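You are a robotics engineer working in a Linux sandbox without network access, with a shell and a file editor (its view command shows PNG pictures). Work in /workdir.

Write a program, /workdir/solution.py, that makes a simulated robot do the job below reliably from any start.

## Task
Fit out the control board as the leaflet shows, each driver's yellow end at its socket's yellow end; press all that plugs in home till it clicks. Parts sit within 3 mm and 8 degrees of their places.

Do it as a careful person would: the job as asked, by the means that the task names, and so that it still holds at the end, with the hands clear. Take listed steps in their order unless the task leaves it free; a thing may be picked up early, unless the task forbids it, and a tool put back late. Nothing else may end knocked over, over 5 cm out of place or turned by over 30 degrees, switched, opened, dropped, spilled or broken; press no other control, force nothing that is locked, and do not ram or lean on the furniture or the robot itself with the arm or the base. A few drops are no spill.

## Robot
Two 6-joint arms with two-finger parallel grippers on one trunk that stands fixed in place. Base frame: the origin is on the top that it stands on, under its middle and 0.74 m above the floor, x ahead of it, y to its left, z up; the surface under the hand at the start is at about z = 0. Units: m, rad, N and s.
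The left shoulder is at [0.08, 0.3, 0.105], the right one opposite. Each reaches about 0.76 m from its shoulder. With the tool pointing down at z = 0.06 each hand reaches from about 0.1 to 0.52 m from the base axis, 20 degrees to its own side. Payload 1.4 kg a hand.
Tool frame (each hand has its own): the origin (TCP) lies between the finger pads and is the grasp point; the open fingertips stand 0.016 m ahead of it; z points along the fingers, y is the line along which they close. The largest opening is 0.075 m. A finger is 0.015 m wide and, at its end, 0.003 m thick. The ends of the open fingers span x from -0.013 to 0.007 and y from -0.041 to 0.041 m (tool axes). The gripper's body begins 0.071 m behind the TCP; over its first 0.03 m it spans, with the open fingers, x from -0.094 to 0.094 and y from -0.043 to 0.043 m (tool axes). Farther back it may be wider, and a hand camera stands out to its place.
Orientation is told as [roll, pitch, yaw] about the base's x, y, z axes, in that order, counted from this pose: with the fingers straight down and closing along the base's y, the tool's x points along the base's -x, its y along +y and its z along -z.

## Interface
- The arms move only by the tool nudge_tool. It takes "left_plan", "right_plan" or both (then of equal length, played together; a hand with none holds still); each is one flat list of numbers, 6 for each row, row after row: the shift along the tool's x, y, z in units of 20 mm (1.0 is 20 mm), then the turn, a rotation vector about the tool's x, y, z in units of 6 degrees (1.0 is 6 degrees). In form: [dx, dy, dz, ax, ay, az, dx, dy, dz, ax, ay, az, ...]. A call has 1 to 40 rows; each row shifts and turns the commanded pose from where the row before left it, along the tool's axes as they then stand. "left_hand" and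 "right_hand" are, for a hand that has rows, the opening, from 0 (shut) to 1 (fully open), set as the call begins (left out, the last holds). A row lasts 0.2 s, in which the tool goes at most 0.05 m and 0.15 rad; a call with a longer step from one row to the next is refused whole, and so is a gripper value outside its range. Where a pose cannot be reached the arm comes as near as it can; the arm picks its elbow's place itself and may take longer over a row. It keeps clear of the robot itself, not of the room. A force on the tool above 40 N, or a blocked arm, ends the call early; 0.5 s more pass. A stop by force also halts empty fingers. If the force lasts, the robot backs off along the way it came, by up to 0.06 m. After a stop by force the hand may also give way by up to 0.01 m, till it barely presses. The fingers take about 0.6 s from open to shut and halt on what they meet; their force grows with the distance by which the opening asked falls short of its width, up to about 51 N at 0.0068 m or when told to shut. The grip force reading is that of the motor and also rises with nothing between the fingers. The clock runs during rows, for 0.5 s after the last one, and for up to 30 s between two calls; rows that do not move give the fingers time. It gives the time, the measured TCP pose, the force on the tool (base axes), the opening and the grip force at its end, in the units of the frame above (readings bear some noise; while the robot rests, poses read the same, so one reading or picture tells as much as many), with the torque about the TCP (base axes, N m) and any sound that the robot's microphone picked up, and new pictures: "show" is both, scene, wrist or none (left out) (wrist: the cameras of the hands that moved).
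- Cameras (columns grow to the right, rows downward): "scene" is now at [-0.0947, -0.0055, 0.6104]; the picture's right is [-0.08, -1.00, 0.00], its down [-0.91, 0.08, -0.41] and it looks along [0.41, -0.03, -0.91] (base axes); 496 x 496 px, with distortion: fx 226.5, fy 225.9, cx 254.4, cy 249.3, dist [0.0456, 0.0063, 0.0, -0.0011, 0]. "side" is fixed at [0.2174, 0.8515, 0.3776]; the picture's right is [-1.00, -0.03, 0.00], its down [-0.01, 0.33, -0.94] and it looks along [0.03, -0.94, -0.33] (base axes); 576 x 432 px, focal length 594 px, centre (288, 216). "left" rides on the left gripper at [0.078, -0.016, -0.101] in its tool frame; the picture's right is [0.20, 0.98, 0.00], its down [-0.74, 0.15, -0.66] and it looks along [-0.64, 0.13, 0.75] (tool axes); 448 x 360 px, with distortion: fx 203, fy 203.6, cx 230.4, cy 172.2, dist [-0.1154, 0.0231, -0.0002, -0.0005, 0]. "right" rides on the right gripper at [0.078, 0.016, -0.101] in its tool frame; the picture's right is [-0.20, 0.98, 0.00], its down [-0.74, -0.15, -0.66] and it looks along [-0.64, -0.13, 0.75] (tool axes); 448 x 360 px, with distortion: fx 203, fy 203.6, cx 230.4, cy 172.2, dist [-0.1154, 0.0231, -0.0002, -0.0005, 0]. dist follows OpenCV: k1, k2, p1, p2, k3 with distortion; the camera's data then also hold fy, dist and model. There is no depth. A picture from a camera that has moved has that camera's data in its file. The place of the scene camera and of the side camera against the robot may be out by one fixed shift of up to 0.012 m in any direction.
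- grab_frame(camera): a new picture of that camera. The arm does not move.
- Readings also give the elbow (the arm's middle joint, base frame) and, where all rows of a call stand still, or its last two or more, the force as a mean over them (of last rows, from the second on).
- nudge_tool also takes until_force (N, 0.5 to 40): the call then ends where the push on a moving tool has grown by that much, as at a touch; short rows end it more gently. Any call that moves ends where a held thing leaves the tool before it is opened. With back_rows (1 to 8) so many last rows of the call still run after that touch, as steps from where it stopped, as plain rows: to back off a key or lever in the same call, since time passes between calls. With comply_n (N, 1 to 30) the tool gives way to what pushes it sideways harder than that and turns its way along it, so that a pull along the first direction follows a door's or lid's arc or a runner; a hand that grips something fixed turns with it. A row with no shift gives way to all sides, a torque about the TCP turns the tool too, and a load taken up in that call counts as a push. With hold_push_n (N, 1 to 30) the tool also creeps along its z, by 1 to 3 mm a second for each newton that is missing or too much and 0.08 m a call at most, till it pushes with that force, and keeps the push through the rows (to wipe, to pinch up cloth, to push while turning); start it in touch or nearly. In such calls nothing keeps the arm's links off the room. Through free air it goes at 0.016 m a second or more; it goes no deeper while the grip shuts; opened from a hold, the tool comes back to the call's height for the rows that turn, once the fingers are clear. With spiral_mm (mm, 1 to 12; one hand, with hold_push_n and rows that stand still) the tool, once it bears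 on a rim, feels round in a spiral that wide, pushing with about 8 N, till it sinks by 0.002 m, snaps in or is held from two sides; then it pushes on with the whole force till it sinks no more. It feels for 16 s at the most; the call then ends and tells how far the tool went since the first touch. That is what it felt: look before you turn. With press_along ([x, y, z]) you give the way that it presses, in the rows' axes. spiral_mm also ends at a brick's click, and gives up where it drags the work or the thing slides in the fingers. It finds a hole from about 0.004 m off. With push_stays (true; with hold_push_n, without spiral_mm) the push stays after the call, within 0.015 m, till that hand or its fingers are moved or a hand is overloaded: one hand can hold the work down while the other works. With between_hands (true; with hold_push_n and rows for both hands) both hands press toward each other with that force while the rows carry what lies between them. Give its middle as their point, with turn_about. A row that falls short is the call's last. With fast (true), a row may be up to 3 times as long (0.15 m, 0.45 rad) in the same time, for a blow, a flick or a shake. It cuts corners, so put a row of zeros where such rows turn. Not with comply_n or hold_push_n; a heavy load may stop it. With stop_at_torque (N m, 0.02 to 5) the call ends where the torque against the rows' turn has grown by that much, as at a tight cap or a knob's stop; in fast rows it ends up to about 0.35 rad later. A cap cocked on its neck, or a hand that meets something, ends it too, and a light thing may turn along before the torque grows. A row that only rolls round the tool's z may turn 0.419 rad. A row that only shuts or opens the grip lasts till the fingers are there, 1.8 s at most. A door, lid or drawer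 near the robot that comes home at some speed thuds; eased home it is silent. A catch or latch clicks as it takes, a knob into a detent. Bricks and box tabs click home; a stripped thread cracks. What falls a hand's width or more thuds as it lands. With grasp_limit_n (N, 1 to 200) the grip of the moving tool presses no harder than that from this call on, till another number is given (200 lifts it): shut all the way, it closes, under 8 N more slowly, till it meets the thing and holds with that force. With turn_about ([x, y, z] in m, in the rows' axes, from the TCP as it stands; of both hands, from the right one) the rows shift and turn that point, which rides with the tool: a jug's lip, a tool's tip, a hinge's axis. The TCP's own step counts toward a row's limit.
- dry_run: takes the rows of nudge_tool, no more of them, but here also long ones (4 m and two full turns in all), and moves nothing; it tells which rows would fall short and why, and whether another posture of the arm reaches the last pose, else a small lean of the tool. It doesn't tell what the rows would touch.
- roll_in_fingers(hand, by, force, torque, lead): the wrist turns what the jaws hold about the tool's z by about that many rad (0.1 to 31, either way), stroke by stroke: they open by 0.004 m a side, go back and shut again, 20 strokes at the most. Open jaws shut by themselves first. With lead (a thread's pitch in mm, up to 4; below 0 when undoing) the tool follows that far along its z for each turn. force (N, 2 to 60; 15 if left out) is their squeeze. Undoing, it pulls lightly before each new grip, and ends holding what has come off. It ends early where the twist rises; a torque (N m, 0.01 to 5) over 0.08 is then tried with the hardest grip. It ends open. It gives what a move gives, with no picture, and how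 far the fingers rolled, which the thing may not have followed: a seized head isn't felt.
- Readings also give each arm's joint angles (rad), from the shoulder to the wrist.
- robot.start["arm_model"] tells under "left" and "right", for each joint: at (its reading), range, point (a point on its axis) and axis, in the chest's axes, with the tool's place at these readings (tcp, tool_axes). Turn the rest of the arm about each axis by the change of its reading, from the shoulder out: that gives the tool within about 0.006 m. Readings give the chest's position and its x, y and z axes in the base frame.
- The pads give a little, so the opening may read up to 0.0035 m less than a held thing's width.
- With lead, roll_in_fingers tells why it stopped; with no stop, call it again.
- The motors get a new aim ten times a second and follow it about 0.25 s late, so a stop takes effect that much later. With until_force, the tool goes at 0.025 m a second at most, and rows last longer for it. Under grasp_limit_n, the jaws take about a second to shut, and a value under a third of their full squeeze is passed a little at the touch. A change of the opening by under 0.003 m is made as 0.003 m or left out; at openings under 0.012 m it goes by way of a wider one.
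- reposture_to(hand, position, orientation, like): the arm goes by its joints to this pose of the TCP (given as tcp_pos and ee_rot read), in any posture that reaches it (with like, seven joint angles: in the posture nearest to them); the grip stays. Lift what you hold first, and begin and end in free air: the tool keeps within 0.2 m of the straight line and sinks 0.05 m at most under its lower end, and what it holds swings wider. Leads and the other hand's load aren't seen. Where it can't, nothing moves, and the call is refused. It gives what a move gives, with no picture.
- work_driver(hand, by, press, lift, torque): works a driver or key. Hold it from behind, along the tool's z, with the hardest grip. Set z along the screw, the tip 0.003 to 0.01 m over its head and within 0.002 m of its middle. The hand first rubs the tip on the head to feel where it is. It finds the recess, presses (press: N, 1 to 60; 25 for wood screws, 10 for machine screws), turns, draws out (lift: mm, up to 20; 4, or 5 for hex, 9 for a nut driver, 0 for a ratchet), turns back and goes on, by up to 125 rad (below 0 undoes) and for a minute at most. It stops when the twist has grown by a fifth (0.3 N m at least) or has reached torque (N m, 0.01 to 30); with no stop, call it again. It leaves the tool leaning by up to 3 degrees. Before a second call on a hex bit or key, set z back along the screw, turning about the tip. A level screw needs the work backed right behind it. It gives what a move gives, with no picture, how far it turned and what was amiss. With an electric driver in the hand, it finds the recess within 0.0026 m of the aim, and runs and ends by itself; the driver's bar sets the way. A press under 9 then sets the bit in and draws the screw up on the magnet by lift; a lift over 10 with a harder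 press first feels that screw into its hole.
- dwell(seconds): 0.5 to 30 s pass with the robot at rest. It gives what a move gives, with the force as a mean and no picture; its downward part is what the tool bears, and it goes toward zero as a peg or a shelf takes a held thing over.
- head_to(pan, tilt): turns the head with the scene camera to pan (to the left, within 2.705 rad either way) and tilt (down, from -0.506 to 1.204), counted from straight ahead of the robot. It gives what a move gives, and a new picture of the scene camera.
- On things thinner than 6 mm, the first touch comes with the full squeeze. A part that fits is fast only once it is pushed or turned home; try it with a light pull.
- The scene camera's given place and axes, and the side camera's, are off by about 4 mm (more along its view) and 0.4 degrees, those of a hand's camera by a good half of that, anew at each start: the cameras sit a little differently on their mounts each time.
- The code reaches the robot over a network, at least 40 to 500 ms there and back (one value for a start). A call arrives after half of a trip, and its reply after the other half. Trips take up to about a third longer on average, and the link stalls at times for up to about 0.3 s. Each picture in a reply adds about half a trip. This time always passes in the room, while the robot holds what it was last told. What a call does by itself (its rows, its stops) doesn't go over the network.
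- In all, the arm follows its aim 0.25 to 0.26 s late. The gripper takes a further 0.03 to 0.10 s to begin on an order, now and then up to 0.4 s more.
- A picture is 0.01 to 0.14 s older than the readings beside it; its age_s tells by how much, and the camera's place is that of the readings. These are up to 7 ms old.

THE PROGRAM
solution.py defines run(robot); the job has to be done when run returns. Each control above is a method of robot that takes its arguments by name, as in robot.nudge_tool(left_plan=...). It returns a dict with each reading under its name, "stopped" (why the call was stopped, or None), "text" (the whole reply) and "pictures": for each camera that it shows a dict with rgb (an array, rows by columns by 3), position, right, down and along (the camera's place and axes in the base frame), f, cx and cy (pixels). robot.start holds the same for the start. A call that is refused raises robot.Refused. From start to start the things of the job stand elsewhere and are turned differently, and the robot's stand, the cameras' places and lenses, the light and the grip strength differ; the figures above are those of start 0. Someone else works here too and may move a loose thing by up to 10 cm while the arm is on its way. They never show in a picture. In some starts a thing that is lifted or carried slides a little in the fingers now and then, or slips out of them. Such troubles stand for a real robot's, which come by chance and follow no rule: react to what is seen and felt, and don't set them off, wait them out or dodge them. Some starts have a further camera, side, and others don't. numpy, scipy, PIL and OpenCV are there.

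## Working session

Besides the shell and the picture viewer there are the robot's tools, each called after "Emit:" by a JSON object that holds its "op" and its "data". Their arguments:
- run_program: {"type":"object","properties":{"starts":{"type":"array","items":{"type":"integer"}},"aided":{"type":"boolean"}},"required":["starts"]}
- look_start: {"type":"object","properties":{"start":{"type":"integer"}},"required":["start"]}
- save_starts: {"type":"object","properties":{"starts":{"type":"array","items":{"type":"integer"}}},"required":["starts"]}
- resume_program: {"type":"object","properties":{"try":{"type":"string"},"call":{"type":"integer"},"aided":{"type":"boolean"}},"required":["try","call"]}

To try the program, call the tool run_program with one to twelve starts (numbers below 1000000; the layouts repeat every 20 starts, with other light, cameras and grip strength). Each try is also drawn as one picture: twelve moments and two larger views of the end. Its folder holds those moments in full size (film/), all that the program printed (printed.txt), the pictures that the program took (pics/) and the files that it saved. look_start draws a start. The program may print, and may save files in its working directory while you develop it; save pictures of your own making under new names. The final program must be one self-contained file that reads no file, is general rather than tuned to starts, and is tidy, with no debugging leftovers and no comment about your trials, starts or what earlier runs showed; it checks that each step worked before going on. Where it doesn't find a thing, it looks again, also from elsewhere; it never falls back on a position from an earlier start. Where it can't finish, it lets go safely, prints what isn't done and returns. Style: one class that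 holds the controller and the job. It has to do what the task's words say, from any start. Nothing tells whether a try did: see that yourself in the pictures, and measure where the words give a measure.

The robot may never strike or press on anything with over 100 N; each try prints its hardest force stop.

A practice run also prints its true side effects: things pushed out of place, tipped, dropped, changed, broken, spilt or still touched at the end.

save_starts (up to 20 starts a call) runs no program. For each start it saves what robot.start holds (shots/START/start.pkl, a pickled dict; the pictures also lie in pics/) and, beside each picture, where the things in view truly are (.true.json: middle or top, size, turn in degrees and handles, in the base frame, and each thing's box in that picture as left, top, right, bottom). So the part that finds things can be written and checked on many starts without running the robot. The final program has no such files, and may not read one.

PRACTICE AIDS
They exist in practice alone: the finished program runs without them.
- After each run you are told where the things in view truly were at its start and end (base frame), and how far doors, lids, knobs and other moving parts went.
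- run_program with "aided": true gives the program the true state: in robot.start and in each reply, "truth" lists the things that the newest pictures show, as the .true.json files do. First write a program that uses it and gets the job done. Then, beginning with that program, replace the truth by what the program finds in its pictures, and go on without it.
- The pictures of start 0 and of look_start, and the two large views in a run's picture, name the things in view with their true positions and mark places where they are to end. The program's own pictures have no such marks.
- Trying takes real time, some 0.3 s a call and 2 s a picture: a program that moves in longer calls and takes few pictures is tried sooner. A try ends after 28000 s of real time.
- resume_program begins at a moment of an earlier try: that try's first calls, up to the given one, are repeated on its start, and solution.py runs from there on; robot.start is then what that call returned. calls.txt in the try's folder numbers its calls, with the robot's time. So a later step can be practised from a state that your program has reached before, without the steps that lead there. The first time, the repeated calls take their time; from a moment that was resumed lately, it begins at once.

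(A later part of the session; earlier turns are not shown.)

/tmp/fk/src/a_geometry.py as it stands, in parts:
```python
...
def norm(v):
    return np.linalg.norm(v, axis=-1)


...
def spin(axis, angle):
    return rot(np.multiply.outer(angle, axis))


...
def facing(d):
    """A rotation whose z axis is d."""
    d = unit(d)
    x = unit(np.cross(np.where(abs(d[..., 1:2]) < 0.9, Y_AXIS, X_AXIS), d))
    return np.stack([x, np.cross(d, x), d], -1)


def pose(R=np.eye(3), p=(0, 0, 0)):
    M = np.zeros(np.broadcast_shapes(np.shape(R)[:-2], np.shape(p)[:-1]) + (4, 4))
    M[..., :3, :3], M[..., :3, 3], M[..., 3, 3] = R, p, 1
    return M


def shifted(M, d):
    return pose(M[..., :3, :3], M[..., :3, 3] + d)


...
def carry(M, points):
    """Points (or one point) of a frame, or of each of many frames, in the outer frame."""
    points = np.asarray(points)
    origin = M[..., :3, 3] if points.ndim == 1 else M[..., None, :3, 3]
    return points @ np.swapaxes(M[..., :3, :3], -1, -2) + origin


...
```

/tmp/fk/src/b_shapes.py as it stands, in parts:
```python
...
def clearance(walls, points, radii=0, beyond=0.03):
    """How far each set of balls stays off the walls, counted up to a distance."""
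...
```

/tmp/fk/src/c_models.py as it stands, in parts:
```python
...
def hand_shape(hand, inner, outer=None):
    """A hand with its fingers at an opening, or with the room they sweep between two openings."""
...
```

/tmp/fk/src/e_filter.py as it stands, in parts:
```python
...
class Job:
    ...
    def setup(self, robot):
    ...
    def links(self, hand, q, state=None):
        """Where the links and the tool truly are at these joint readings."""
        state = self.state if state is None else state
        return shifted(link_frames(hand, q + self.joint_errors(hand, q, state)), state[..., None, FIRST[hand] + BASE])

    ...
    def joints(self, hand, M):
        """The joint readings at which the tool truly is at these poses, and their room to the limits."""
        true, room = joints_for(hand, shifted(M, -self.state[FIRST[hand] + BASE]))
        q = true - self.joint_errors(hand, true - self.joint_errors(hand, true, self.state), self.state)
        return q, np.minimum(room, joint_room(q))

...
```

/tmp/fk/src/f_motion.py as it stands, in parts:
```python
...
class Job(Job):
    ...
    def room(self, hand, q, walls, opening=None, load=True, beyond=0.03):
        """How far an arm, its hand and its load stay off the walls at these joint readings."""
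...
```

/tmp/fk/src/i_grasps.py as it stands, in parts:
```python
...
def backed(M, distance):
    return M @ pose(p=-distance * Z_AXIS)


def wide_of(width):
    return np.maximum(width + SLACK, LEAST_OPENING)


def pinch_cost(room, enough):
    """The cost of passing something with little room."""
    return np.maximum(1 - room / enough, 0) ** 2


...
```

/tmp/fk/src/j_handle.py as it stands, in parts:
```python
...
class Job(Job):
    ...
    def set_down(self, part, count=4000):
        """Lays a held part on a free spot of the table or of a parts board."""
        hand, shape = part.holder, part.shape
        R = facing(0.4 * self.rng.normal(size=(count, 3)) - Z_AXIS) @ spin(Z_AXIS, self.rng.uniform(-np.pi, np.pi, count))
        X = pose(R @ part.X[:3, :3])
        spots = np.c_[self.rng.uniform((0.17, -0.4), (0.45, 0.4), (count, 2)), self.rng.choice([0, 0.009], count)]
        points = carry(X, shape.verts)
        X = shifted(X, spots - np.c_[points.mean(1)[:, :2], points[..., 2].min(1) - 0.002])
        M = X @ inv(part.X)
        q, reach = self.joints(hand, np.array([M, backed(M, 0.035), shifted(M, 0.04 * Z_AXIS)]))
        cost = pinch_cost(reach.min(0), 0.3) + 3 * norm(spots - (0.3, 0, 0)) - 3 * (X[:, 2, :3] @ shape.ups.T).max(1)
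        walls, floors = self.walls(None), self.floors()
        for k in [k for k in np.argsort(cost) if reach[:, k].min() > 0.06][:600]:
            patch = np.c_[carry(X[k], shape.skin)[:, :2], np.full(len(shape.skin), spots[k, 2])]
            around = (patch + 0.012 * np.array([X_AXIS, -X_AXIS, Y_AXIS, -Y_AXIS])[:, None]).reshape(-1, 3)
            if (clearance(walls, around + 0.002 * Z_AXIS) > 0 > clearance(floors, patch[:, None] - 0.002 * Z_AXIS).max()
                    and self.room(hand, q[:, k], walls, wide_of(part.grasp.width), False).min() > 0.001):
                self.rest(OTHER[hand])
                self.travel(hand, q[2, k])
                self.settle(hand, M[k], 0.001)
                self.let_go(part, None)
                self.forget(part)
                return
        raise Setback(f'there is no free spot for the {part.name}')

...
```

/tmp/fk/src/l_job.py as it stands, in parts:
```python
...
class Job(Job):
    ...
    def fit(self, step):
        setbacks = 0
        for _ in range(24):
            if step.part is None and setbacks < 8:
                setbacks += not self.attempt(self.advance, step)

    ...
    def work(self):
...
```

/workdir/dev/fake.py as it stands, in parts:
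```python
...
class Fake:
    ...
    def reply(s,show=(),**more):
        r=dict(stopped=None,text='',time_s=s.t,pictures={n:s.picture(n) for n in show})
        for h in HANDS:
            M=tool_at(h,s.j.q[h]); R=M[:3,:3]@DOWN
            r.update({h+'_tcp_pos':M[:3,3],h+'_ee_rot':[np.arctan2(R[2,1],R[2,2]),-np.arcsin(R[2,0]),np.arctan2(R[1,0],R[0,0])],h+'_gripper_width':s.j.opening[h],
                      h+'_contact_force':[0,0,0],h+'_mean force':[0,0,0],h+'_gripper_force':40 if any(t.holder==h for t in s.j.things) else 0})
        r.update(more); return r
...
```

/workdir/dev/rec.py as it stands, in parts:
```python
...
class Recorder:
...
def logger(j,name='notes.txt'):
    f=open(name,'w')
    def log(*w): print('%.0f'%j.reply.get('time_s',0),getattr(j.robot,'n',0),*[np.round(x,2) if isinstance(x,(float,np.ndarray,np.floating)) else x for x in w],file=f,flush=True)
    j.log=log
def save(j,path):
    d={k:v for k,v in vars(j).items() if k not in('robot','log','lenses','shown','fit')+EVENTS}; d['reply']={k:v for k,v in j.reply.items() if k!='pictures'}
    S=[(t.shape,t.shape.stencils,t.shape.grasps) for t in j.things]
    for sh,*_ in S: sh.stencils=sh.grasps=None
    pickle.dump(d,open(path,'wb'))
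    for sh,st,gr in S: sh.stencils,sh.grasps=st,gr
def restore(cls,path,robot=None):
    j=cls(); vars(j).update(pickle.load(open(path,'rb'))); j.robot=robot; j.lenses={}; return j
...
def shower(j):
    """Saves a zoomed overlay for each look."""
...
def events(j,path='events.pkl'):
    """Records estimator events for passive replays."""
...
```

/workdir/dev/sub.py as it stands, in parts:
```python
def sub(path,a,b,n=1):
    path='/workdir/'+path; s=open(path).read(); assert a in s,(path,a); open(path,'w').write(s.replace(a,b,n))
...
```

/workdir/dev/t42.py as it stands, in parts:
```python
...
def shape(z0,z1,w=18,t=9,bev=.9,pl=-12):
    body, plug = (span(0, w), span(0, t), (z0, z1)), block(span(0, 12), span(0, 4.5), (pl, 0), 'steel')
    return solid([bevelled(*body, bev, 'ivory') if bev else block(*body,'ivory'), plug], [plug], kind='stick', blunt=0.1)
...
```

```bash
cd /workdir && cat > dev/t50.py <<'E'
from rec import *
from l_job import *
j=restore(Job,'/tmp/fk/job_1591.pkl'); j.log=lambda *a:None
part=[p for p in j.parts if p.holder in HANDS][0]; hand=part.holder
print(part.X, part.grasp.width, [t.X is None for t in j.things])
self=j; count=4000; shape=part.shape
R = facing(0.4 * self.rng.normal(size=(count, 3)) - Z_AXIS) @ spin(Z_AXIS, self.rng.uniform(-np.pi, np.pi, count))
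X = pose(R @ part.X[:3, :3])
spots = np.c_[self.rng.uniform((0.17, -0.4), (0.45, 0.4), (count, 2)), self.rng.choice([0, 0.009], count)]
points = carry(X, shape.verts)
X = shifted(X, spots - np.c_[points.mean(1)[:, :2], points[..., 2].min(1) - 0.002])
M = X @ inv(part.X)
q, reach = self.joints(hand, np.array([M, backed(M, 0.035), shifted(M, 0.04 * Z_AXIS)]))
cost = pinch_cost(reach.min(0), 0.3) + 3 * norm(spots - (0.3, 0, 0)) - 3 * (X[:, 2, :3] @ shape.ups.T).max(1)
walls, floors = self.walls(None), self.floors()
L=[k for k in np.argsort(cost) if reach[:, k].min() > 0.06][:600]; print(len(L))
rows=[]
for k in L:
    patch = np.c_[carry(X[k], shape.skin)[:, :2], np.full(len(shape.skin), spots[k, 2])]
    around = (patch + 0.012 * np.array([X_AXIS, -X_AXIS, Y_AXIS, -Y_AXIS])[:, None]).reshape(-1, 3)
    rows.append((clearance(walls, around + 0.002 * Z_AXIS), clearance(floors, patch[:, None] - 0.002 * Z_AXIS).max(), self.room(hand, q[:, k], walls, wide_of(part.grasp.width), False).min()))
r=np.array(rows); print((r[:,0]>0).sum(),(r[:,1]<0).sum(),(r[:,2]>.001).sum(),((r[:,0]>0)&(r[:,1]<0)).sum()); print(r[(r[:,0]>0)&(r[:,1]<0)][:20]*1e3)
E
cd dev && python3 t50.py
```

```text
[[-0.08 -0.99  0.09  0.  ]
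 [-0.99  0.07 -0.07 -0.01]
 [ 0.07 -0.1  -0.99 -0.  ]
 [ 0.    0.    0.    1.  ]] 0.006 [False, False, False, False, False, False, False, True, True, True, True, True, True, False, False, False]
600
307 355 46 212
[[  0.89  -2.   -16.79]
 [  0.89  -2.   -18.  ]
 [  0.9   -2.   -15.76]
 [  0.89  -2.   -18.74]
 [  0.89  -2.   -18.81]
 [  0.89  -2.   -19.  ]
 [  0.9   -2.   -18.85]
 [  0.89  -2.   -18.95]
 [  0.9   -2.   -18.42]
 [  0.9   -2.   -19.  ]
 [  0.89  -2.   -16.77]
 [  0.89  -2.   -18.86]
 [  0.89  -2.   -18.87]
 [  0.89  -2.   -16.6 ]
 [  0.89  -2.   -18.89]
 [  0.89  -2.   -18.32]
 [  0.89  -2.   -18.83]
 [  0.9   -2.   -18.92]
 [  0.89  -2.   -18.85]
 [  0.9   -2.   -18.86]]
```

```bash
cd /workdir && python3 - <<'E'
import sys; sys.path.insert(0,'dev')
from sub import sub
sub('src/j_handle.py','''        for k in [k for k in np.argsort(cost) if reach[:, k].min() > 0.06][:600]:
''','''        free = (reach.min(0) > 0.06) & (clearance(walls, spots[:, None] + 0.004 * Z_AXIS) > 0.003)
        for k in [k for k in np.argsort(cost) if free[k]][:600]:
''')
sub('src/j_handle.py','''clearance(walls, around + 0.002 * Z_AXIS) > 0 >''','''clearance(walls, around + 0.004 * Z_AXIS) > 0 >''')
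E
cat dev/sub.py; cat > dev/t50.py <<'E'
from rec import *
from l_job import *
j=restore(Job,'/tmp/fk/job_1591.pkl'); j.log=lambda *a:None
part=[p for p in j.parts if p.holder in HANDS][0]; hand=part.holder
j.rest=lambda h:None
def tr(h,q): print(j.links(h,q)[-1]); raise SystemExit
j.travel=tr
j.set_down(part)
E
cd dev && time python3 t50.py
```

```text
def sub(path,a,b,n=1):
    path='/workdir/'+path; s=open(path).read(); assert a in s,(path,a); open(path,'w').write(s.replace(a,b,n))
def between(path,a,b,new):
    path='/workdir/'+path; s=open(path).read(); i=s.index(a); k=s.index(b,i) if b else len(s); open(path,'w').write(s[:i]+new+s[k:])Traceback (most recent call last):
  File "/workdir/dev/t50.py", line 8, in <module>
    j.set_down(part)
    ~~~~~~~~~~^^^^^^
  File "/workdir/src/j_handle.py", line 170, in set_down
    raise Setback(f'there is no free spot for the {part.name}')
e_filter.Setback: there is no free spot for the radio

real	0m0.555s
user	0m0.499s
sys	0m0.047s
```

```bash
cd /workdir && cat > dev/t50.py <<'E'
from rec import *
from l_job import *
j=restore(Job,'/tmp/fk/job_1591.pkl'); j.log=lambda *a:None
part=[p for p in j.parts if p.holder in HANDS][0]; hand=part.holder
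self=j; count=4000; shape=part.shape
R = facing(0.4 * self.rng.normal(size=(count, 3)) - Z_AXIS) @ spin(Z_AXIS, self.rng.uniform(-np.pi, np.pi, count))
X = pose(R @ part.X[:3, :3])
spots = np.c_[self.rng.uniform((0.17, -0.4), (0.45, 0.4), (count, 2)), self.rng.choice([0, 0.009], count)]
points = carry(X, shape.verts)
X = shifted(X, spots - np.c_[points.mean(1)[:, :2], points[..., 2].min(1) - 0.002])
M = X @ inv(part.X)
q, reach = self.joints(hand, np.array([M, backed(M, 0.035), shifted(M, 0.04 * Z_AXIS)]))
cost = pinch_cost(reach.min(0), 0.3) + 3 * norm(spots - (0.3, 0, 0)) - 3 * (X[:, 2, :3] @ shape.ups.T).max(1)
walls, floors = self.walls(None), self.floors()
free = (reach.min(0) > 0.06) & (clearance(walls, spots[:, None] + 0.004 * Z_AXIS) > 0.003)
L=[k for k in np.argsort(cost) if free[k]][:600]; print(len(L), hand, part.X*1e3)
rows=[]
for k in L:
    patch = np.c_[carry(X[k], shape.skin)[:, :2], np.full(len(shape.skin), spots[k, 2])]
    around = (patch + 0.012 * np.array([X_AXIS, -X_AXIS, Y_AXIS, -Y_AXIS])[:, None]).reshape(-1, 3)
    rows.append((clearance(walls, around + 0.004 * Z_AXIS), clearance(floors, patch[:, None] - 0.002 * Z_AXIS).max(), *self.room(hand, q[:, k], walls, wide_of(part.grasp.width), False),*spots[k]))
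r=np.array(rows); print((r[:,0]>0).sum(),(r[:,1]<0).sum(),(r[:,2]>.001).sum(),((r[:,0]>0)&(r[:,1]<0)).sum()); print(r[(r[:,0]>0)&(r[:,1]<0)][:20]*1e3)
E
cd dev && python3 t50.py
```

```text
600 left [[ -75.77 -992.84   92.37    1.94]
 [-995.     69.23  -72.03   -5.05]
 [  65.12  -97.36 -993.12   -0.58]
 [   0.      0.      0.   1000.  ]]
352 331 80 142
[[  4.    -2.    -7.46  10.29  13.34 300.57  83.37   0.  ]
 [  4.    -2.   -14.25   3.58   9.41 287.44  85.9    0.  ]
 [  1.93  -2.   -16.2    0.09   3.95 298.88  70.86   0.  ]
 [  4.    -2.    -7.57  26.06  27.44 328.14 101.38   0.  ]
 [  4.    -2.    -8.21   8.82  11.66 349.1   65.48   0.  ]
 [  4.    -2.    -7.68  15.39  13.95 253.38  89.2    0.  ]
 [  4.    -2.    -9.59   9.26  15.21 386.22  68.83   0.  ]
 [  3.99  -2.    -8.7   17.48  25.22 330.31 111.43   0.  ]
 [  4.    -2.    -7.1   27.07  25.02 303.5   82.87   0.  ]
 [  4.    -2.   -20.14  -3.18   2.72 414.92  19.22   0.  ]
 [  4.    -2.    -9.06   8.24   9.36 250.27  95.54   0.  ]
 [  4.    -2.   -10.34   7.91  12.52 404.7   69.99   0.  ]
 [  4.    -2.    -8.52  22.71  27.21 380.18  99.5    0.  ]
 [  4.    -2.    -7.96  25.45  27.89 337.78  73.05   0.  ]
 [  4.    -2.    -7.7   17.1   18.08 232.57 112.12   0.  ]
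 [  4.    -2.    -6.64  22.51  27.91 374.2   70.88   0.  ]
 [  4.    -2.    -7.25  21.3   26.26 356.61 106.04   0.  ]
 [  4.    -2.   -16.84  -0.23   7.33 274.26 105.52   0.  ]
 [  0.57  -2.    -8.55   5.15   6.78 194.56  95.14   0.  ]
 [  4.    -2.    -9.51  24.61  26.39 322.27 103.02   0.  ]]
```

```bash
cd /workdir && python3 - <<'E'
import sys; sys.path.insert(0,'dev')
from sub import sub
sub('src/j_handle.py','''        points = carry(X, shape.verts)
        X = shifted(X, spots - np.c_[points.mean(1)[:, :2], points[..., 2].min(1) - 0.002])
''','''        points, own = carry(X, shape.verts), carry(X @ inv(part.X), hand_shape(hand, wide_of(part.grasp.width)).verts)
        drop = np.maximum(points[..., 2].min(1) - own[..., 2].min(1), 0) + 0.002
        X = shifted(X, spots - np.c_[points.mean(1)[:, :2], points[..., 2].min(1) - drop])
''')
sub('src/j_handle.py','''3 * norm(spots - (0.3, 0, 0)) - 3 *''','''3 * norm(spots - (0.3, 0, 0)) + 200 * drop - 3 *''')
E
cat > dev/t50.py <<'E'
from rec import *
from l_job import *
j=restore(Job,'/tmp/fk/job_1591.pkl'); j.log=lambda *a:None
part=[p for p in j.parts if p.holder in HANDS][0]; hand=part.holder
j.rest=lambda h:None
def tr(h,q): print(j.links(h,q)[-1]); raise SystemExit
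j.travel=tr
j.set_down(part)
E
cd dev && time python3 t50.py
```

```text
[[ 0.37  0.9  -0.22  0.36]
 [ 0.74 -0.43 -0.52  0.05]
 [-0.56  0.03 -0.83  0.06]
 [ 0.    0.    0.    1.  ]]
real	0m0.241s
user	0m0.216s
sys	0m0.024s
```

```bash
cd /workdir && cat > solution.py <<'E'
import sys,os,shutil
if not os.path.exists('src'): shutil.copytree('/workdir/src','src',ignore=shutil.ignore_patterns('__pycache__'))
sys.path[:0]=['/workdir/dev']
from rec import *
sys.path.insert(0,os.path.abspath('src'))
from l_job import *
import resource
class Enough(BaseException): pass
def run(robot):
    cv2.setNumThreads(1); robot=Recorder(robot); j=Job(); j.setup(robot); logger(j); shower(j); events(j); fit=j.fit; log=j.log; n=[0]
    def fit_saved(step):
        if step.part is None:
            save(j,f'job_{robot.n}.pkl'); j.log('STEP',step.name); fit(step)
    def counted(*w):
        log(*w); n[0]+=w[0]=='SETBACK'
        if n[0]>11 or j.reply['time_s']>1700 or os.path.exists('/workdir/STOP'): raise Enough
    j.fit=fit_saved; j.log=counted
    try: j.work()
    except Enough: print('cut short')
    save(j,'job_end.pkl')
    print('cpu %d s, %d MB'%(time.process_time(),resource.getrusage(0).ru_maxrss/1024))
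E
cp solution.py dev/wrapper_full.py
```

```text
(no output)
```

Emit:
{"op": "run_program", "data": {"starts": [0,2,3,6,8,11]}}

```text
start 0: the program ran to its end; ended at 1580 s after 1088 calls; force stops 0; side effects: none; picture: runs/021_start0/film.png
truly, at the start (base frame, m): control board middle [0.248, -0.03, 0.03], turned 163.0 degrees; fan bridge middle [0.382, -0.28, 0.029], turned -72.0 degrees; axis driver module middle [0.199, 0.319, 0.017], turned 88.0 degrees; axis driver module middle [0.347, 0.221, 0.017], turned -110.0 degrees; axis driver module middle [0.188, 0.164, 0.017], turned 136.0 degrees; axis driver module middle [0.232, 0.29, 0.017], turned 90.0 degrees; extruder driver module middle [0.35, 0.343, 0.017], turned -101.0 degrees; blade fuse middle [0.222, -0.245, 0.011], turned 73.0 degrees; blade fuse middle [0.296, -0.297, 0.011], turned 169.0 degrees; blade fuse middle [0.228, -0.191, 0.011], turned -109.0 degrees; bed relay middle [0.405, 0.246, 0.023], turned 2.0 degrees; radio card middle [0.348, 0.187, 0.033], turned -95.0 degrees; memory stick middle [0.237, -0.385, 0.02], turned -90.0 degrees; parts board middle [0.295, -0.305, 0.01], turned -90.0 degrees; parts board middle [0.293, 0.248, 0.01], turned -95.0 degrees; leaflet middle [0.565, -0.043, 0.133], turned -91.0 degrees
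truly, at the end (base frame, m): control board middle [0.248, -0.03, 0.03], turned 163.0 degrees; fan bridge middle [0.24, -0.055, 0.066], turned -17.0 degrees; axis driver module middle [0.206, -0.045, 0.056], turned 163.0 degrees; axis driver module middle [0.275, -0.066, 0.056], turned 163.0 degrees; axis driver module middle [0.24, -0.055, 0.056], turned 163.0 degrees; axis driver module middle [0.309, -0.076, 0.056], turned 163.0 degrees; extruder driver module middle [0.171, -0.034, 0.056], turned 163.0 degrees; blade fuse middle [0.345, -0.014, 0.056], turned -16.0 degrees; blade fuse middle [0.314, -0.005, 0.056], turned -16.0 degrees; blade fuse middle [0.283, 0.003, 0.056], turned -17.0 degrees; bed relay middle [0.239, 0.017, 0.062], turned 163.0 degrees; radio card middle [0.192, 0.032, 0.065], turned 163.0 degrees; memory stick middle [0.191, 0.093, 0.022], turned -16.0 degrees; parts board middle [0.295, -0.305, 0.01], turned -90.0 degrees; parts board middle [0.293, 0.248, 0.01], turned -95.0 degrees
the hands find no place to meet
the left hand has missed the fuse
the left hand has missed the fuse
All parts are fitted.
cpu 220 s, 216 MB

start 2: the program ran to its end; ended at 1702 s after 1125 calls; force stops 0; side effects: cb fans is still touched; picture: runs/021_start2/film.png
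truly, at the start (base frame, m): control board middle [0.391, 0.031, 0.03], turned 77.0 degrees; fan bridge middle [0.452, -0.371, 0.025], turned -102.0 degrees; axis driver module middle [0.185, 0.349, 0.008], turned -51.0 degrees; axis driver module middle [0.263, 0.254, 0.017], turned 11.0 degrees; axis driver module middle [0.471, 0.364, 0.017], turned -63.0 degrees; axis driver module middle [0.336, 0.238, 0.017], turned 22.0 degrees; extruder driver module middle [0.42, 0.397, 0.017], turned 173.0 degrees; blade fuse middle [0.302, -0.259, 0.011], turned -87.0 degrees; blade fuse middle [0.383, -0.379, 0.011], turned -47.0 degrees; blade fuse middle [0.33, -0.219, 0.011], turned -52.0 degrees; bed relay middle [0.416, 0.213, 0.023], turned -57.0 degrees; radio card middle [0.422, 0.253, 0.033], turned -88.0 degrees; memory stick middle [0.279, -0.346, 0.02], turned -106.0 degrees; parts board middle [0.36, 0.305, 0.01], turned -88.0 degrees; parts board middle [0.357, -0.286, 0.01], turned -106.0 degrees; leaflet middle [0.63, 0.06, 0.133], turned -89.0 degrees
truly, at the end (base frame, m): control board middle [0.391, 0.031, 0.03], turned 77.0 degrees; fan bridge middle [0.366, 0.037, 0.066], turned 76.0 degrees; axis driver module middle [0.349, -0.033, 0.056], turned 77.0 degrees; axis driver module middle [0.374, 0.072, 0.055], turned 77.0 degrees; axis driver module middle [0.365, 0.037, 0.056], turned 77.0 degrees; axis driver module middle [0.357, 0.002, 0.056], turned 77.0 degrees; extruder driver module middle [0.382, 0.107, 0.056], turned 76.0 degrees; blade fuse middle [0.412, -0.065, 0.056], turned -104.0 degrees; blade fuse middle [0.419, -0.033, 0.056], turned -102.0 degrees; blade fuse middle [0.427, -0.002, 0.056], turned 77.0 degrees; bed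 relay middle [0.438, 0.042, 0.062], turned 76.0 degrees; radio card middle [0.449, 0.091, 0.065], turned -103.0 degrees; memory stick middle [0.51, 0.095, 0.022], turned -103.0 degrees; leaflet middle [0.642, 0.059, 0.133], turned -91.0 degrees; parts board middle [0.36, 0.305, 0.01], turned -88.0 degrees; parts board middle [0.357, -0.286, 0.01], turned -106.0 degrees
the right hand cannot reach there
the right hand cannot reach there
the right hand cannot reach there
the right hand cannot reach there
the right hand cannot reach there
the right hand cannot reach there
the right hand cannot reach there
the right hand cannot reach there
the left hand has missed the fuse
the right hand was stopped: stopped in row 17 (right hand): the arm was blocked (hand on something outside); the commanded pose is now the measured one
cut short
cpu 244 s, 220 MB

start 3: the program ran to its end; ended at 1026 s after 643 calls; force stops 0; side effects: none; picture: runs/021_start3/film.png
truly, at the start (base frame, m): control board middle [0.415, 0.135, 0.03], turned -90.0 degrees; fan bridge middle [0.494, -0.202, 0.025], turned -50.0 degrees; axis driver module middle [0.268, 0.553, 0.008], turned 19.0 degrees; axis driver module middle [0.45, 0.487, 0.017], turned -142.0 degrees; axis driver module middle [0.342, 0.435, 0.017], turned 60.0 degrees; axis driver module middle [0.381, 0.357, 0.017], turned 67.0 degrees; extruder driver module middle [0.262, 0.403, 0.011], turned 179.0 degrees; blade fuse middle [0.346, -0.021, 0.006], turned 90.0 degrees; blade fuse middle [0.356, -0.182, 0.011], turned 7.0 degrees; blade fuse middle [0.319, -0.098, 0.011], turned 139.0 degrees; bed relay middle [0.507, 0.403, 0.023], turned 2.0 degrees; radio card middle [0.449, 0.345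, 0.033], turned -94.0 degrees; memory stick middle [0.337, -0.235, 0.02], turned -90.0 degrees; parts board middle [0.395, -0.155, 0.01], turned -90.0 degrees; parts board middle [0.393, 0.404, 0.01], turned -94.0 degrees
truly, at the end (base frame, m): control board middle [0.415, 0.135, 0.03], turned -90.0 degrees; fan bridge middle [0.494, -0.202, 0.025], turned -50.0 degrees; axis driver module middle [0.441, 0.207, 0.056], turned -90.0 degrees; axis driver module middle [0.441, 0.099, 0.056], turned -90.0 degrees; axis driver module middle [0.441, 0.171, 0.056], turned -90.0 degrees; axis driver module middle [0.441, 0.135, 0.054], turned -90.0 degrees; extruder driver module middle [0.229, -0.122, 0.011], turned -138.0 degrees; blade fuse middle [0.346, -0.021, 0.006], turned 90.0 degrees; blade fuse middle [0.356, -0.182, 0.011], turned 7.0 degrees; blade fuse middle [0.319, -0.098, 0.011], turned 139.0 degrees; bed relay middle [0.477, 0.408, 0.023], turned 170.0 degrees; radio card middle [0.449, 0.345, 0.033], turned -94.0 degrees; memory stick middle [0.337, -0.235, 0.02], turned -90.0 degrees; parts board middle [0.395, -0.155, 0.01], turned -90.0 degrees; leaflet middle [0.666, 0.17, 0.133], turned -92.0 degrees; parts board middle [0.393, 0.404, 0.01], turned -94.0 degrees
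the right hand is held off the driver
the left hand was stopped: stopped in row 3 (left hand): the held thing left the tool; the commanded pose is now the measured one
the right hand is held off the driver
the right hand cannot reach there
the right hand cannot reach there
the right hand cannot reach there
the right hand cannot reach there
the right hand cannot reach there
the right hand cannot reach there
the right hand cannot reach there
the right hand cannot reach there
the left hand is held off the fuse
cut short
cpu 179 s, 230 MB

start 6: the program ran to its end; ended at 1701 s after 1030 calls; force stops 0; side effects: cb stick is still touched; picture: runs/021_start6/film.png
truly, at the start (base frame, m): control board middle [0.298, 0.109, 0.03], turned -18.0 degrees; fan bridge middle [0.411, -0.214, 0.025], turned -84.0 degrees; axis driver module middle [0.182, 0.49, 0.011], turned 18.0 degrees; axis driver module middle [0.399, 0.312, 0.017], turned -75.0 degrees; axis driver module middle [0.303, 0.276, 0.017], turned 160.0 degrees; axis driver module middle [0.183, 0.34, 0.017], turned -48.0 degrees; extruder driver module middle [0.267, 0.301, 0.017], turned -85.0 degrees; blade fuse middle [0.161, -0.181, 0.002], turned -129.0 degrees; blade fuse middle [0.269, -0.238, 0.011], turned -115.0 degrees; blade fuse middle [0.298, -0.058, 0.002], turned 41.0 degrees; bed relay middle [0.364, 0.362, 0.023], turned 7.0 degrees; radio card middle [0.355, 0.3, 0.033], turned -90.0 degrees; memory stick middle [0.237, -0.285, 0.02], turned -90.0 degrees; parts board middle [0.295, 0.355, 0.01], turned -90.0 degrees; parts board middle [0.295, -0.205, 0.01], turned -90.0 degrees; leaflet middle [0.568, 0.052, 0.133], turned -92.0 degrees
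truly, at the end (base frame, m): control board middle [0.308, 0.141, 0.03], turned -5.0 degrees; fan bridge middle [0.411, -0.214, 0.025], turned -84.0 degrees; axis driver module middle [0.238, 0.174, 0.056], turned -5.0 degrees; axis driver module middle [0.274, 0.17, 0.056], turned -5.0 degrees; axis driver module middle [0.31, 0.167, 0.056], turned -5.0 degrees; axis driver module middle [0.346, 0.164, 0.056], turned -5.0 degrees; extruder driver module middle [0.382, 0.161, 0.056], turned -5.0 degrees; blade fuse middle [0.216, 0.107, 0.056], turned -5.0 degrees; blade fuse middle [0.248, 0.104, 0.056], turned -5.0 degrees; blade fuse middle [0.28, 0.101, 0.056], turned -6.0 degrees; bed relay middle [0.326, 0.097, 0.062], turned -5.0 degrees; radio card middle [0.376, 0.092, 0.065], turned -5.0 degrees; memory stick middle [0.302, 0.022, 0.114], turned 160.0 degrees; parts board middle [0.295, -0.205, 0.01], turned -90.0 degrees; leaflet middle [0.568, 0.052, 0.133], turned -92.0 degrees; parts board middle [0.295, 0.355, 0.01], turned -90.0 degrees
the right hand is held off the fuse
the stick sits askew in the fingers
the right hand cannot reach there
the stick sits askew in the fingers
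the right hand is held off the stick
the right hand is held off the stick
the right hand has missed the stick
the control board has been moved
cut short
cpu 210 s, 270 MB

start 8: the program ran to its end; ended at 887 s after 603 calls; force stops 0; side effects: cb driver0 is still touched; picture: runs/021_start8/film.png
truly, at the start (base frame, m): control board middle [0.345, 0.036, 0.03], turned -25.0 degrees; fan bridge middle [0.416, -0.289, 0.025], turned 87.0 degrees; axis driver module middle [0.241, 0.411, 0.008], turned -23.0 degrees; axis driver module middle [0.28, 0.19, 0.012], turned -84.0 degrees; axis driver module middle [0.352, 0.229, 0.017], turned 126.0 degrees; axis driver module middle [0.415, 0.236, 0.017], turned -166.0 degrees; extruder driver module middle [0.429, 0.383, 0.017], turned 157.0 degrees; blade fuse middle [0.291, -0.202, 0.011], turned 124.0 degrees; blade fuse middle [0.33, -0.358, 0.011], turned 34.0 degrees; blade fuse middle [0.342, -0.2, 0.011], turned -38.0 degrees; bed relay middle [0.337, 0.399, 0.023], turned 88.0 degrees; radio card middle [0.455, 0.25, 0.033], turned -90.0 degrees; memory stick middle [0.331, -0.325, 0.02], turned -87.0 degrees; parts board middle [0.395, 0.305, 0.01], turned -90.0 degrees; parts board middle [0.385, -0.242, 0.01], turned -87.0 degrees; leaflet middle [0.664, 0.04, 0.133], turned -94.0 degrees
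truly, at the end (base frame, m): control board middle [0.345, 0.036, 0.03], turned -26.0 degrees; fan bridge middle [0.416, -0.289, 0.025], turned 87.0 degrees; axis driver module middle [0.323, 0.078, 0.095], turned -24.0 degrees; axis driver module middle [0.28, 0.19, 0.012], turned -84.0 degrees; axis driver module middle [0.352, 0.229, 0.017], turned 126.0 degrees; axis driver module middle [0.415, 0.236, 0.017], turned -166.0 degrees; extruder driver module middle [0.429, 0.383, 0.017], turned 157.0 degrees; blade fuse middle [0.291, -0.202, 0.011], turned 124.0 degrees; blade fuse middle [0.342, -0.2, 0.011], turned -38.0 degrees; bed relay middle [0.337, 0.399, 0.023], turned 88.0 degrees; radio card middle [0.455, 0.25, 0.033], turned -90.0 degrees; memory stick middle [0.331, -0.325, 0.02], turned -87.0 degrees; parts board middle [0.395, 0.305, 0.01], turned -90.0 degrees; leaflet middle [0.664, 0.04, 0.133], turned -94.0 degrees; parts board middle [0.385, -0.242, 0.01], turned -87.0 degrees
the driver is held off its socket
the driver is held off its socket
the driver is held off its socket
the driver is held off its socket
the driver sits askew in the fingers
the driver sits askew in the fingers
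the driver sits askew in the fingers
the driver sits askew in the fingers
the driver sits askew in the fingers
the driver sits askew in the fingers
the driver sits askew in the fingers
the driver sits askew in the fingers
cut short
cpu 115 s, 214 MB

start 11: the program ran to its end; ended at 1591 s after 963 calls; force stops 0; side effects: none; picture: runs/021_start11/film.png
truly, at the start (base frame, m): control board middle [0.386, -0.077, 0.03], turned -179.0 degrees; fan bridge middle [0.481, -0.446, 0.025], turned 89.0 degrees; axis driver module middle [0.283, 0.353, 0.008], turned -10.0 degrees; axis driver module middle [0.493, 0.18, 0.017], turned -35.0 degrees; axis driver module middle [0.48, 0.082, 0.01], turned -71.0 degrees; axis driver module middle [0.538, 0.148, 0.011], turned 19.0 degrees; extruder driver module middle [0.323, 0.163, 0.017], turned 39.0 degrees; blade fuse middle [0.289, -0.271, 0.009], turned 176.0 degrees; blade fuse middle [0.471, -0.275, 0.011], turned 73.0 degrees; blade fuse middle [0.27, -0.21, 0.002], turned 113.0 degrees; bed relay middle [0.437, 0.298, 0.023], turned 102.0 degrees; radio card middle [0.457, 0.147, 0.033], turned -84.0 degrees; memory stick middle [0.34, -0.468, 0.02], turned -95.0 degrees; parts board middle [0.392, 0.196, 0.01], turned -84.0 degrees; parts board middle [0.404, -0.393, 0.01], turned -95.0 degrees; leaflet middle [0.667, -0.074, 0.133], turned -90.0 degrees
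truly, at the end (base frame, m): control board middle [0.312, -0.013, 0.03], turned -178.0 degrees; fan bridge middle [0.481, -0.446, 0.025], turned 89.0 degrees; axis driver module middle [0.283, 0.353, 0.008], turned -10.0 degrees; axis driver module middle [0.313, -0.039, 0.056], turned -178.0 degrees; axis driver module middle [0.385, -0.037, 0.056], turned -178.0 degrees; axis driver module middle [0.349, -0.038, 0.056], turned -178.0 degrees; extruder driver module middle [0.24, -0.042, 0.056], turned -178.0 degrees; blade fuse middle [0.398, 0.033, 0.056], turned 2.0 degrees; blade fuse middle [0.366, 0.032, 0.056], turned -178.0 degrees; blade fuse middle [0.334, 0.03, 0.056], turned -178.0 degrees; bed relay middle [0.288, 0.029, 0.062], turned 1.0 degrees; radio card middle [0.239, 0.028, 0.065], turned -177.0 degrees; memory stick middle [0.219, 0.085, 0.021], turned 1.0 degrees; parts board middle [0.392, 0.196, 0.01], turned -84.0 degrees; parts board middle [0.404, -0.393, 0.01], turned -95.0 degrees
the control board has been moved
the left hand is held off the driver
the driver is not where it was
the driver is not where it was
the driver is not where it was
the driver is not where it was
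the driver is not where it was
the driver is not where it was
the driver is not where it was
the driver is not where it was
the driver is not where it was
the driver is not where it was
cut short
cpu 253 s, 212 MB
```

View /workdir/runs/021_start0/film.png

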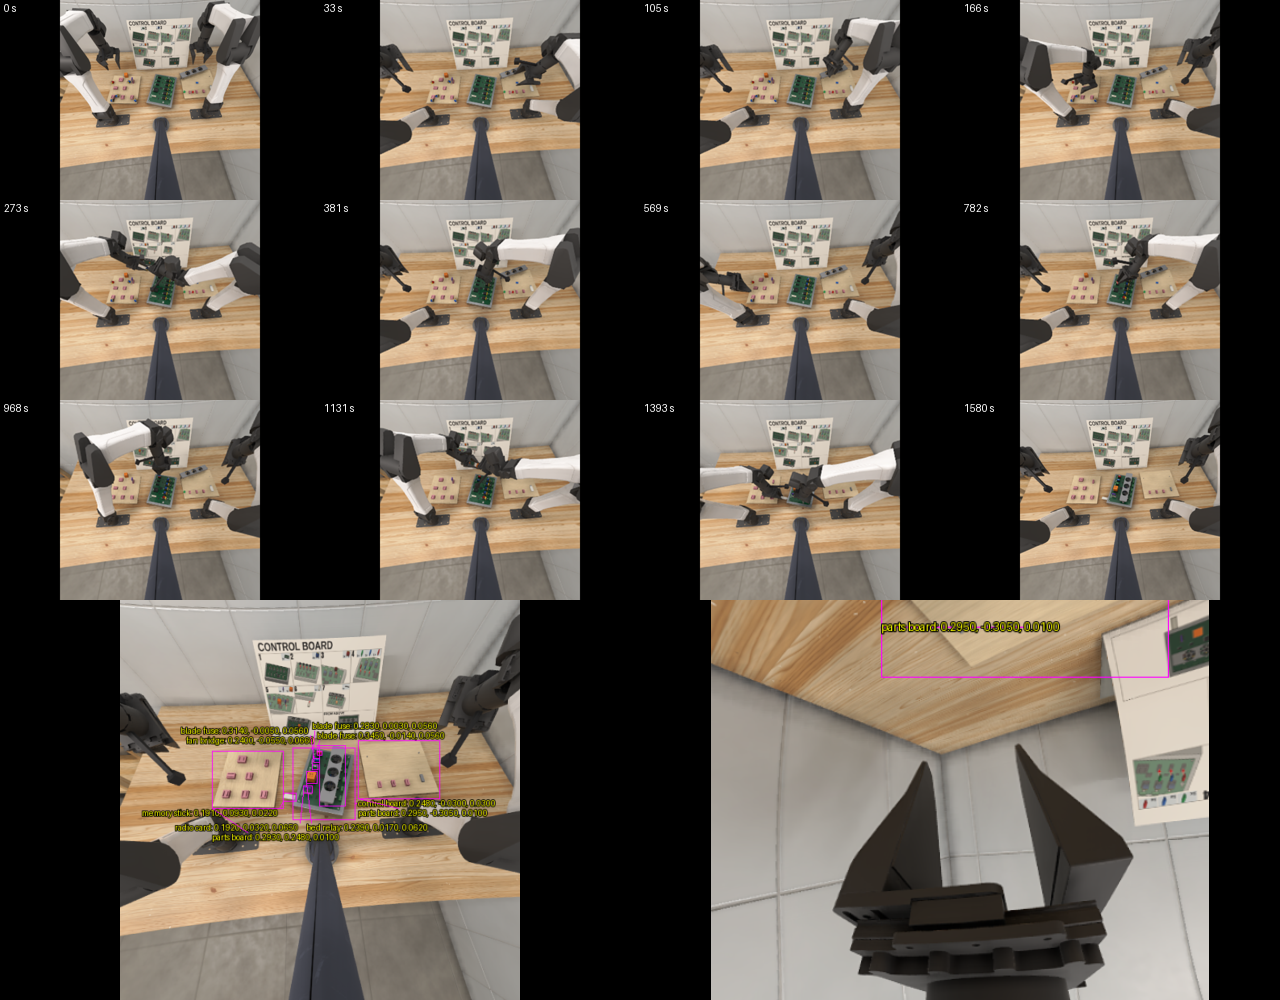

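```bash
cd /workdir; cat dev/notes.sh; for s in 0 2 3 6 8 11; do echo "== $s"; grep -E 'STEP|SETBACK|END' runs/021_start$s/notes.txt | awk '{ if ($3=="STEP") printf "\n%s(%s) %s %s:", $1,$2,$4,$5; else if ($3=="END") printf " END@%s",$2; else printf " X@%s",$2}'; echo; done
```

```text
#!/bin/bash
# notes.sh run pattern
grep -a "$2" /workdir/runs/$1/notes.txt | sed 's/np.float64//g; s/\(\.[0-9][0-9]\)[0-9]*/\1/g; s/  */ /g; s/\[ /[/g' | cut -c1-${3:-170}
== 0

0(0) X driver: END@147
315(147) Y driver: END@219
410(219) Z1 driver: END@294
508(294) Z2 driver: END@392
658(392) extruder driver: END@461
747(461) 10 A: X@481 END@525
839(525) 15 A: X@568 X@591 END@637
990(637) 30 A: END@709
1088(709) relay : END@802
1201(802) radio card: END@842
1251(842) memory stick: END@1024
1482(1024) fan bridge: END@1086
== 2

0(0) X driver: END@173
384(173) Y driver: END@245
478(245) Z1 driver: END@321
574(321) Z2 driver: X@391 X@391 X@391 X@391 X@391 X@391 X@391 X@391
692(391) extruder driver: END@476
810(476) 10 A: END@537
896(537) 15 A: X@576 END@643
1033(643) 30 A: END@709
1121(709) relay : END@774
1206(774) radio card: END@838
1278(838) memory stick: X@903 END@1009
1524(1009) Z2 driver: END@1084
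1634(1084) fan bridge:
== 3

0(0) X driver: END@183
395(183) Y driver: X@221 END@310
568(310) Z1 driver: X@403 END@423 END@443
754(443) Z2 driver: X@481 END@576
933(576) extruder driver: X@619 X@619 X@619 X@619 X@619 X@619 X@619 X@619
990(619) 10 A: X@643
== 6

0(0) X driver: END@139
344(139) Y driver: END@240
494(240) Z1 driver: END@331
627(331) Z2 driver: END@398
732(398) extruder driver: END@463
832(463) 10 A: X@477 END@564
982(564) 15 A: END@630
1084(630) 30 A: END@693
1174(693) relay : END@755
1268(755) radio card: END@799
1327(799) memory stick: X@890 X@895 X@942 X@961 X@981 X@1005 X@1012
== 8

0(0) X driver: X@268 X@364 X@458 X@555 X@588 X@591 X@593 X@595
876(595) Y driver: X@597 X@599 X@601 X@603
== 11

0(0) X driver: X@128 END@175
395(175) Y driver: X@193 END@259
510(259) Z1 driver: X@268 END@338
621(338) Z2 driver: X@351 X@364 X@377 X@395 X@408 X@421 X@434 X@447
834(448) extruder driver: END@524
944(524) 10 A: END@608
1054(608) 15 A: END@674
1148(674) 30 A: END@738
1240(738) relay : END@802
1332(802) radio card: END@874
1455(874) memory stick: END@954
1575(954) Z2 driver: X@963
```

```bash
cd /workdir && dev/notes.sh 021_start8 . 210 | awk '$2>=95 && $2<=215' | grep -v 'large parts' | head -120
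```

```text
261 95 part driver left left near True area 989 colour 1.14 values [1.63] miss [0.4 -0.3 0.03 7.3 -13.76 0.22] odds -2.32
261 95 PLAN X driver 2.27 ['left', 'right'] [0.41 0.66]
267 97 large-no control board left doubt 2.43 agree 0 0
267 97 part driver left left near True area 996 colour 1.09 values [2.05] miss [0.01 -0.01 0.3 6.09 -3.81 1.5 ] odds -4.74
274 100 large control board right doubt 2.34 agree 8 12 cost 0.93 miss [-1.07 1.26 0.97 -2.9 0.2 -2.02] chi 0.98
274 100 part driver left right near True area 370 colour 0.5 values [0.1] miss [0.91 -1.58 0.22 -2.5 10.52 27.88] odds -1.57
278 104 settle right 3 [0.14 0.12 1. 0.05 1.21 2.36]
279 105 large control board right doubt 1.56 agree 10 13 cost 0.94 miss [-0.71 0.58 0.18 -1.07 -1.22 -0.49] chi 0.65
279 105 part driver left right wide True area 479 colour 0.57 values [0.04 0.05 0.06] miss [0.07 -2.02 1.4 4.27 3.7 1.21] odds -1.55
283 109 settle right 3 [-0.54 0.01 -0.66 0.1 -0.73 0.84]
283 110 large control board right doubt 1.28 agree 10 13 cost 0.89 miss [-0.15 0.06 -0.1 0.2 -0.33 0.93] chi 0.48
283 110 part driver left right near True area 459 colour 0.49 values [0.29] miss [-0.05 -0.05 -0.12 0.77 1.78 1.84] odds -5.04
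287 114 settle right 3 [-1.42 -0.07 -0.26 2.83 7.42 3.67]
288 115 shut right 14.5 15.2 54.0
291 117 settle left 0 [0.1 0.91 2.25 3.51 1.81 4.56]
292 118 large control board right doubt 1.73 agree 30 32 cost 0.93 miss [-0.61 1.49 0.59 -3.32 -1.21 -0.48] chi 2.89
292 118 part driver right right near True area 587 colour 0.9 values [1.3] miss [-0.16 0.72 -0.9 9.78 -8.17 -18.44] odds -2.0
293 119 large-no control board left doubt 1.86 agree 0 0
293 119 part driver right left near False area 233 colour -1.21 values [-1.4] miss [-0.12 0.72 0.36 4.57 0.61 -5.52] odds -3.24
298 120 PLAN X driver 0.66 ['right'] [0.66]
302 122 large control board right doubt 3.23 agree 29 29 cost 0.59 miss [1.52 0.52 -0.16 -3.08 2.61 4.59] chi 3.5
302 122 part driver right right near True area 593 colour 0.79 values [0.94] miss [-0.06 -0.06 -0.13 4.83 -1.82 -2.37] odds -3.05
306 126 settle right 4 [-0.3 0.71 0.49 -2.3 1.93 0.88]
307 127 large control board right doubt 2.66 agree 23 25 cost 0.59 miss [-0.38 0.48 -0.53 -0.62 0.2 3.23] chi 2.66
307 127 part driver right right near True area 595 colour 0.73 values [0.61] miss [-0.06 0.07 -0.81 6.03 -1.25 0.19] odds -3.65
311 130 settle right 3 [-0.28 -0.24 0.09 -1.75 2.01 1.59]
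313 131 press right 5 [1.52 2.73 6.87] [-0.46 0.05 0.23 6.86 6.38 4.48] 
313 132 PECK [0. 0.] [-0.36 0.47 4.47 13.09 7.79 2.7 ]
316 133 press right 10 [-0.33 -0.45 8.55] [-0.84 -0.32 -1.57 -1.95 10.99 5.54] 
317 134 press right 14 [-0.22 0.35 12.13] [-0.99 -0.78 -4.37 -10.24 18.65 6.34] 
318 135 press right 18 [0.36 0.37 15.21] [-1.88 -1.06 -5.04 -9.29 22.54 8.44] 
320 136 press right 22 [0.63 0.84 20.26] [-2.63 -1.03 -5.94 -12.42 25.2 7.69] 
322 138 large control board right doubt 2.88 agree 23 25 cost 0.59 miss [0.94 -0.37 -0.25 0.9 1.92 2.81] chi 2.59
322 138 part driver right right near True area 590 colour 0.78 values [0.58] miss [-0. 0.08 -0.95 -1.43 -0.85 0.74] odds -3.65
322 138 SEAT 0 False [0.1 0.44 3.96 -0.45 21.66 6.31] 4.12
330 140 large control board left doubt 2.09 agree 10 11 cost 0.62 miss [-0.51 -0.02 0.2 -0.76 -0.85 -0.68] chi 0.31
330 140 part driver right left near True area 286 colour 0.56 values [0.52] miss [-0.38 0.32 0.04 -6.97 -14.81 -7.29] odds -2.09
335 146 settle right 5 [-0.76 -0.23 0.65 0.02 -0.13 1.75]
337 147 press right 5 [-0.18 -0.14 5.07] [-0.91 -0.08 2.42 5.6 -8.51 0.73] 
338 148 PECK [0.25 -0.75] [0.78 -0.57 6.33 17.68 -5.03 -1.15]
340 149 press right 10 [0.44 0.83 9.46] [-1.31 0.19 -1.9 -5.35 0.57 1.48] 
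342 150 press right 14 [-0.18 0.78 12.78] [-2.03 -0.27 -3.19 -7.2 1.44 -0.51] 
343 151 press right 18 [1.13 2.14 17.05] [-1.98 -0.25 -5.68 -4.43 2.27 2.01] 
344 152 press right 22 [-0.09 0.99 19.61] [-2.6 -0.69 -6.47 -6.21 3.18 2.01] 
347 154 large control board right doubt 3.22 agree 23 25 cost 0.55 miss [1.04 -0.1 -0.18 -0.07 2.59 2.19] chi 2.01
347 154 part driver right right near True area 595 colour 0.73 values [0.56] miss [-0.16 -0.26 -0.17 1.14 6.77 2.05] odds -2.96
348 155 large control board left doubt 1.07 agree 10 11 cost 0.64 miss [-0.08 -0.07 0.06 -0.29 -0.15 -0.08] chi 0.14
348 155 part driver right left near True area 282 colour 0.65 values [0.57] miss [-0.18 0.13 0.05 -8.52 -13.42 -7.26] odds -3.09
348 155 SEAT 1 False [-0.22 0.55 2.8 29.58 -6.58 3.2 ] 3.15
354 161 settle right 5 [0.03 0.84 1.79 5.14 -1.95 0.51]
356 162 press right 5 [-0.24 0.25 3.12] [-0.25 -0.4 2.84 9.4 2.73 -0.3 ] 
357 163 PECK [0.25 1.5 ] [1.12 0.36 5.47 6.84 6.15 -2.73]
362 169 settle right 5 [0.33 0.82 1.08 5.52 -1.17 0.86]
364 170 press right 5 [-0.73 -0.39 0.46] [0.42 -0.56 3.12 4.38 -2.36 -2.01] 
365 171 PECK [0.25 1.5 ] [1.52 0.16 6.05 8.32 -2.83 -7.1 ]
370 177 settle right 5 [-0.57 1.14 1.03 4.18 -1.35 -0.21]
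372 178 press right 5 [-0.19 0.96 1.3 ] [-0.57 0.07 3.23 5.09 5.15 3.69] 
373 179 PECK [0.25 1.5 ] [1.07 0.71 6.4 0.13 8.21 2.43]
375 182 settle right 2 [-3.44 -6.33 -20.83 -48.93 21.68 -7.24]
377 183 press right 5 [0.01 0.26 0.58] [-3.53 -6.96 -7.46 -24.12 13.69 -1.67] 
378 184 PECK [0.25 1.5 ] [-1.04 -1.22 20.64 32.71 0.37 7.75]
380 185 press right 10 [-0.68 -0.98 5.66] [-2.83 -5.99 -12.07 -28.38 22.57 0.87] 
382 187 large control board right doubt 3.31 agree 25 25 cost 0.6 miss [-0.05 0.13 -0.18 -0.61 0.49 4.71] chi 2.84
382 187 part driver right right near True area 616 colour 0.58 values [0.45] miss [-0.21 -0.65 -0.64 0.79 7.1 2.48] odds -2.36
384 188 large control board left doubt 0.42 agree 15 17 cost 0.63 miss [-0.11 0.02 0.09 -0.3 -0.27 -0.44] chi 0.8
384 188 part driver right left wide True area 288 colour 0.53 values [0.21 0.29] miss [-1.46 0.87 0.86 21.99 38.04 0.35] odds 0.42
384 188 SEAT 2 False [-0.79 -7.38 7.95 -23.14 12.49 9.83] 8.28
390 194 settle right 5 [-0.64 -1.05 -0.2 0.14 4.38 2.14]
392 195 press right 5 [0.23 1.57 6.39] [0.14 0.65 1.9 5.87 0.29 3.91] 
393 196 PECK [0.5 1.25] [0.64 3.65 6.96 13.9 -2.22 0.32]
398 202 settle right 5 [0.56 -0.26 -0.77 2.06 -2.01 -0.76]
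400 203 press right 5 [-0.82 -0.96 5.12] [-0.22 0.11 0.79 -4.39 0.18 1.41] 
401 204 PECK [0.5 1.25] [-0.76 1.47 6.86 -4.91 -2.69 -0.52]
403 207 settle right 3 [-0.03 -0.25 0.28 2.24 -1.51 1.72]
405 208 press right 5 [-1.09 -0.1 6.17] [-0.16 0.03 1.32 4.56 2.04 3.2 ] 
406 209 PECK [0.5 1.25] [0.75 1.86 5.75 3.83 8.17 2.63]
409 210 press right 10 [-1.38 -0.87 9.75] [-1.29 -0.21 -2.29 -5.69 4.09 2.31] 
410 211 press right 14 [-0.09 0.86 14.87] [-2.12 -0.9 -4.15 -3.01 4.84 2.92] 
412 212 press right 18 [-0.66 -0.87 17.14] [-3.06 -1.36 -5.13 -6.89 12.32 4.42] 
413 213 press right 24 [-1.38 -0.17 22.53] [-4.54 -3.09 -7.39 -13.86 16.03 6.4 ] 
416 215 large control board right doubt 3.59 agree 25 25 cost 0.59 miss [0.68 -0.04 -0.26 -0.36 1.14 2.7 ] chi 1.52
416 215 part driver right right near True area 586 colour 0.78 values [0.61] miss [-0.11 -0.38 -0.33 -38.84 3.59 6.97] odds -2.34
```

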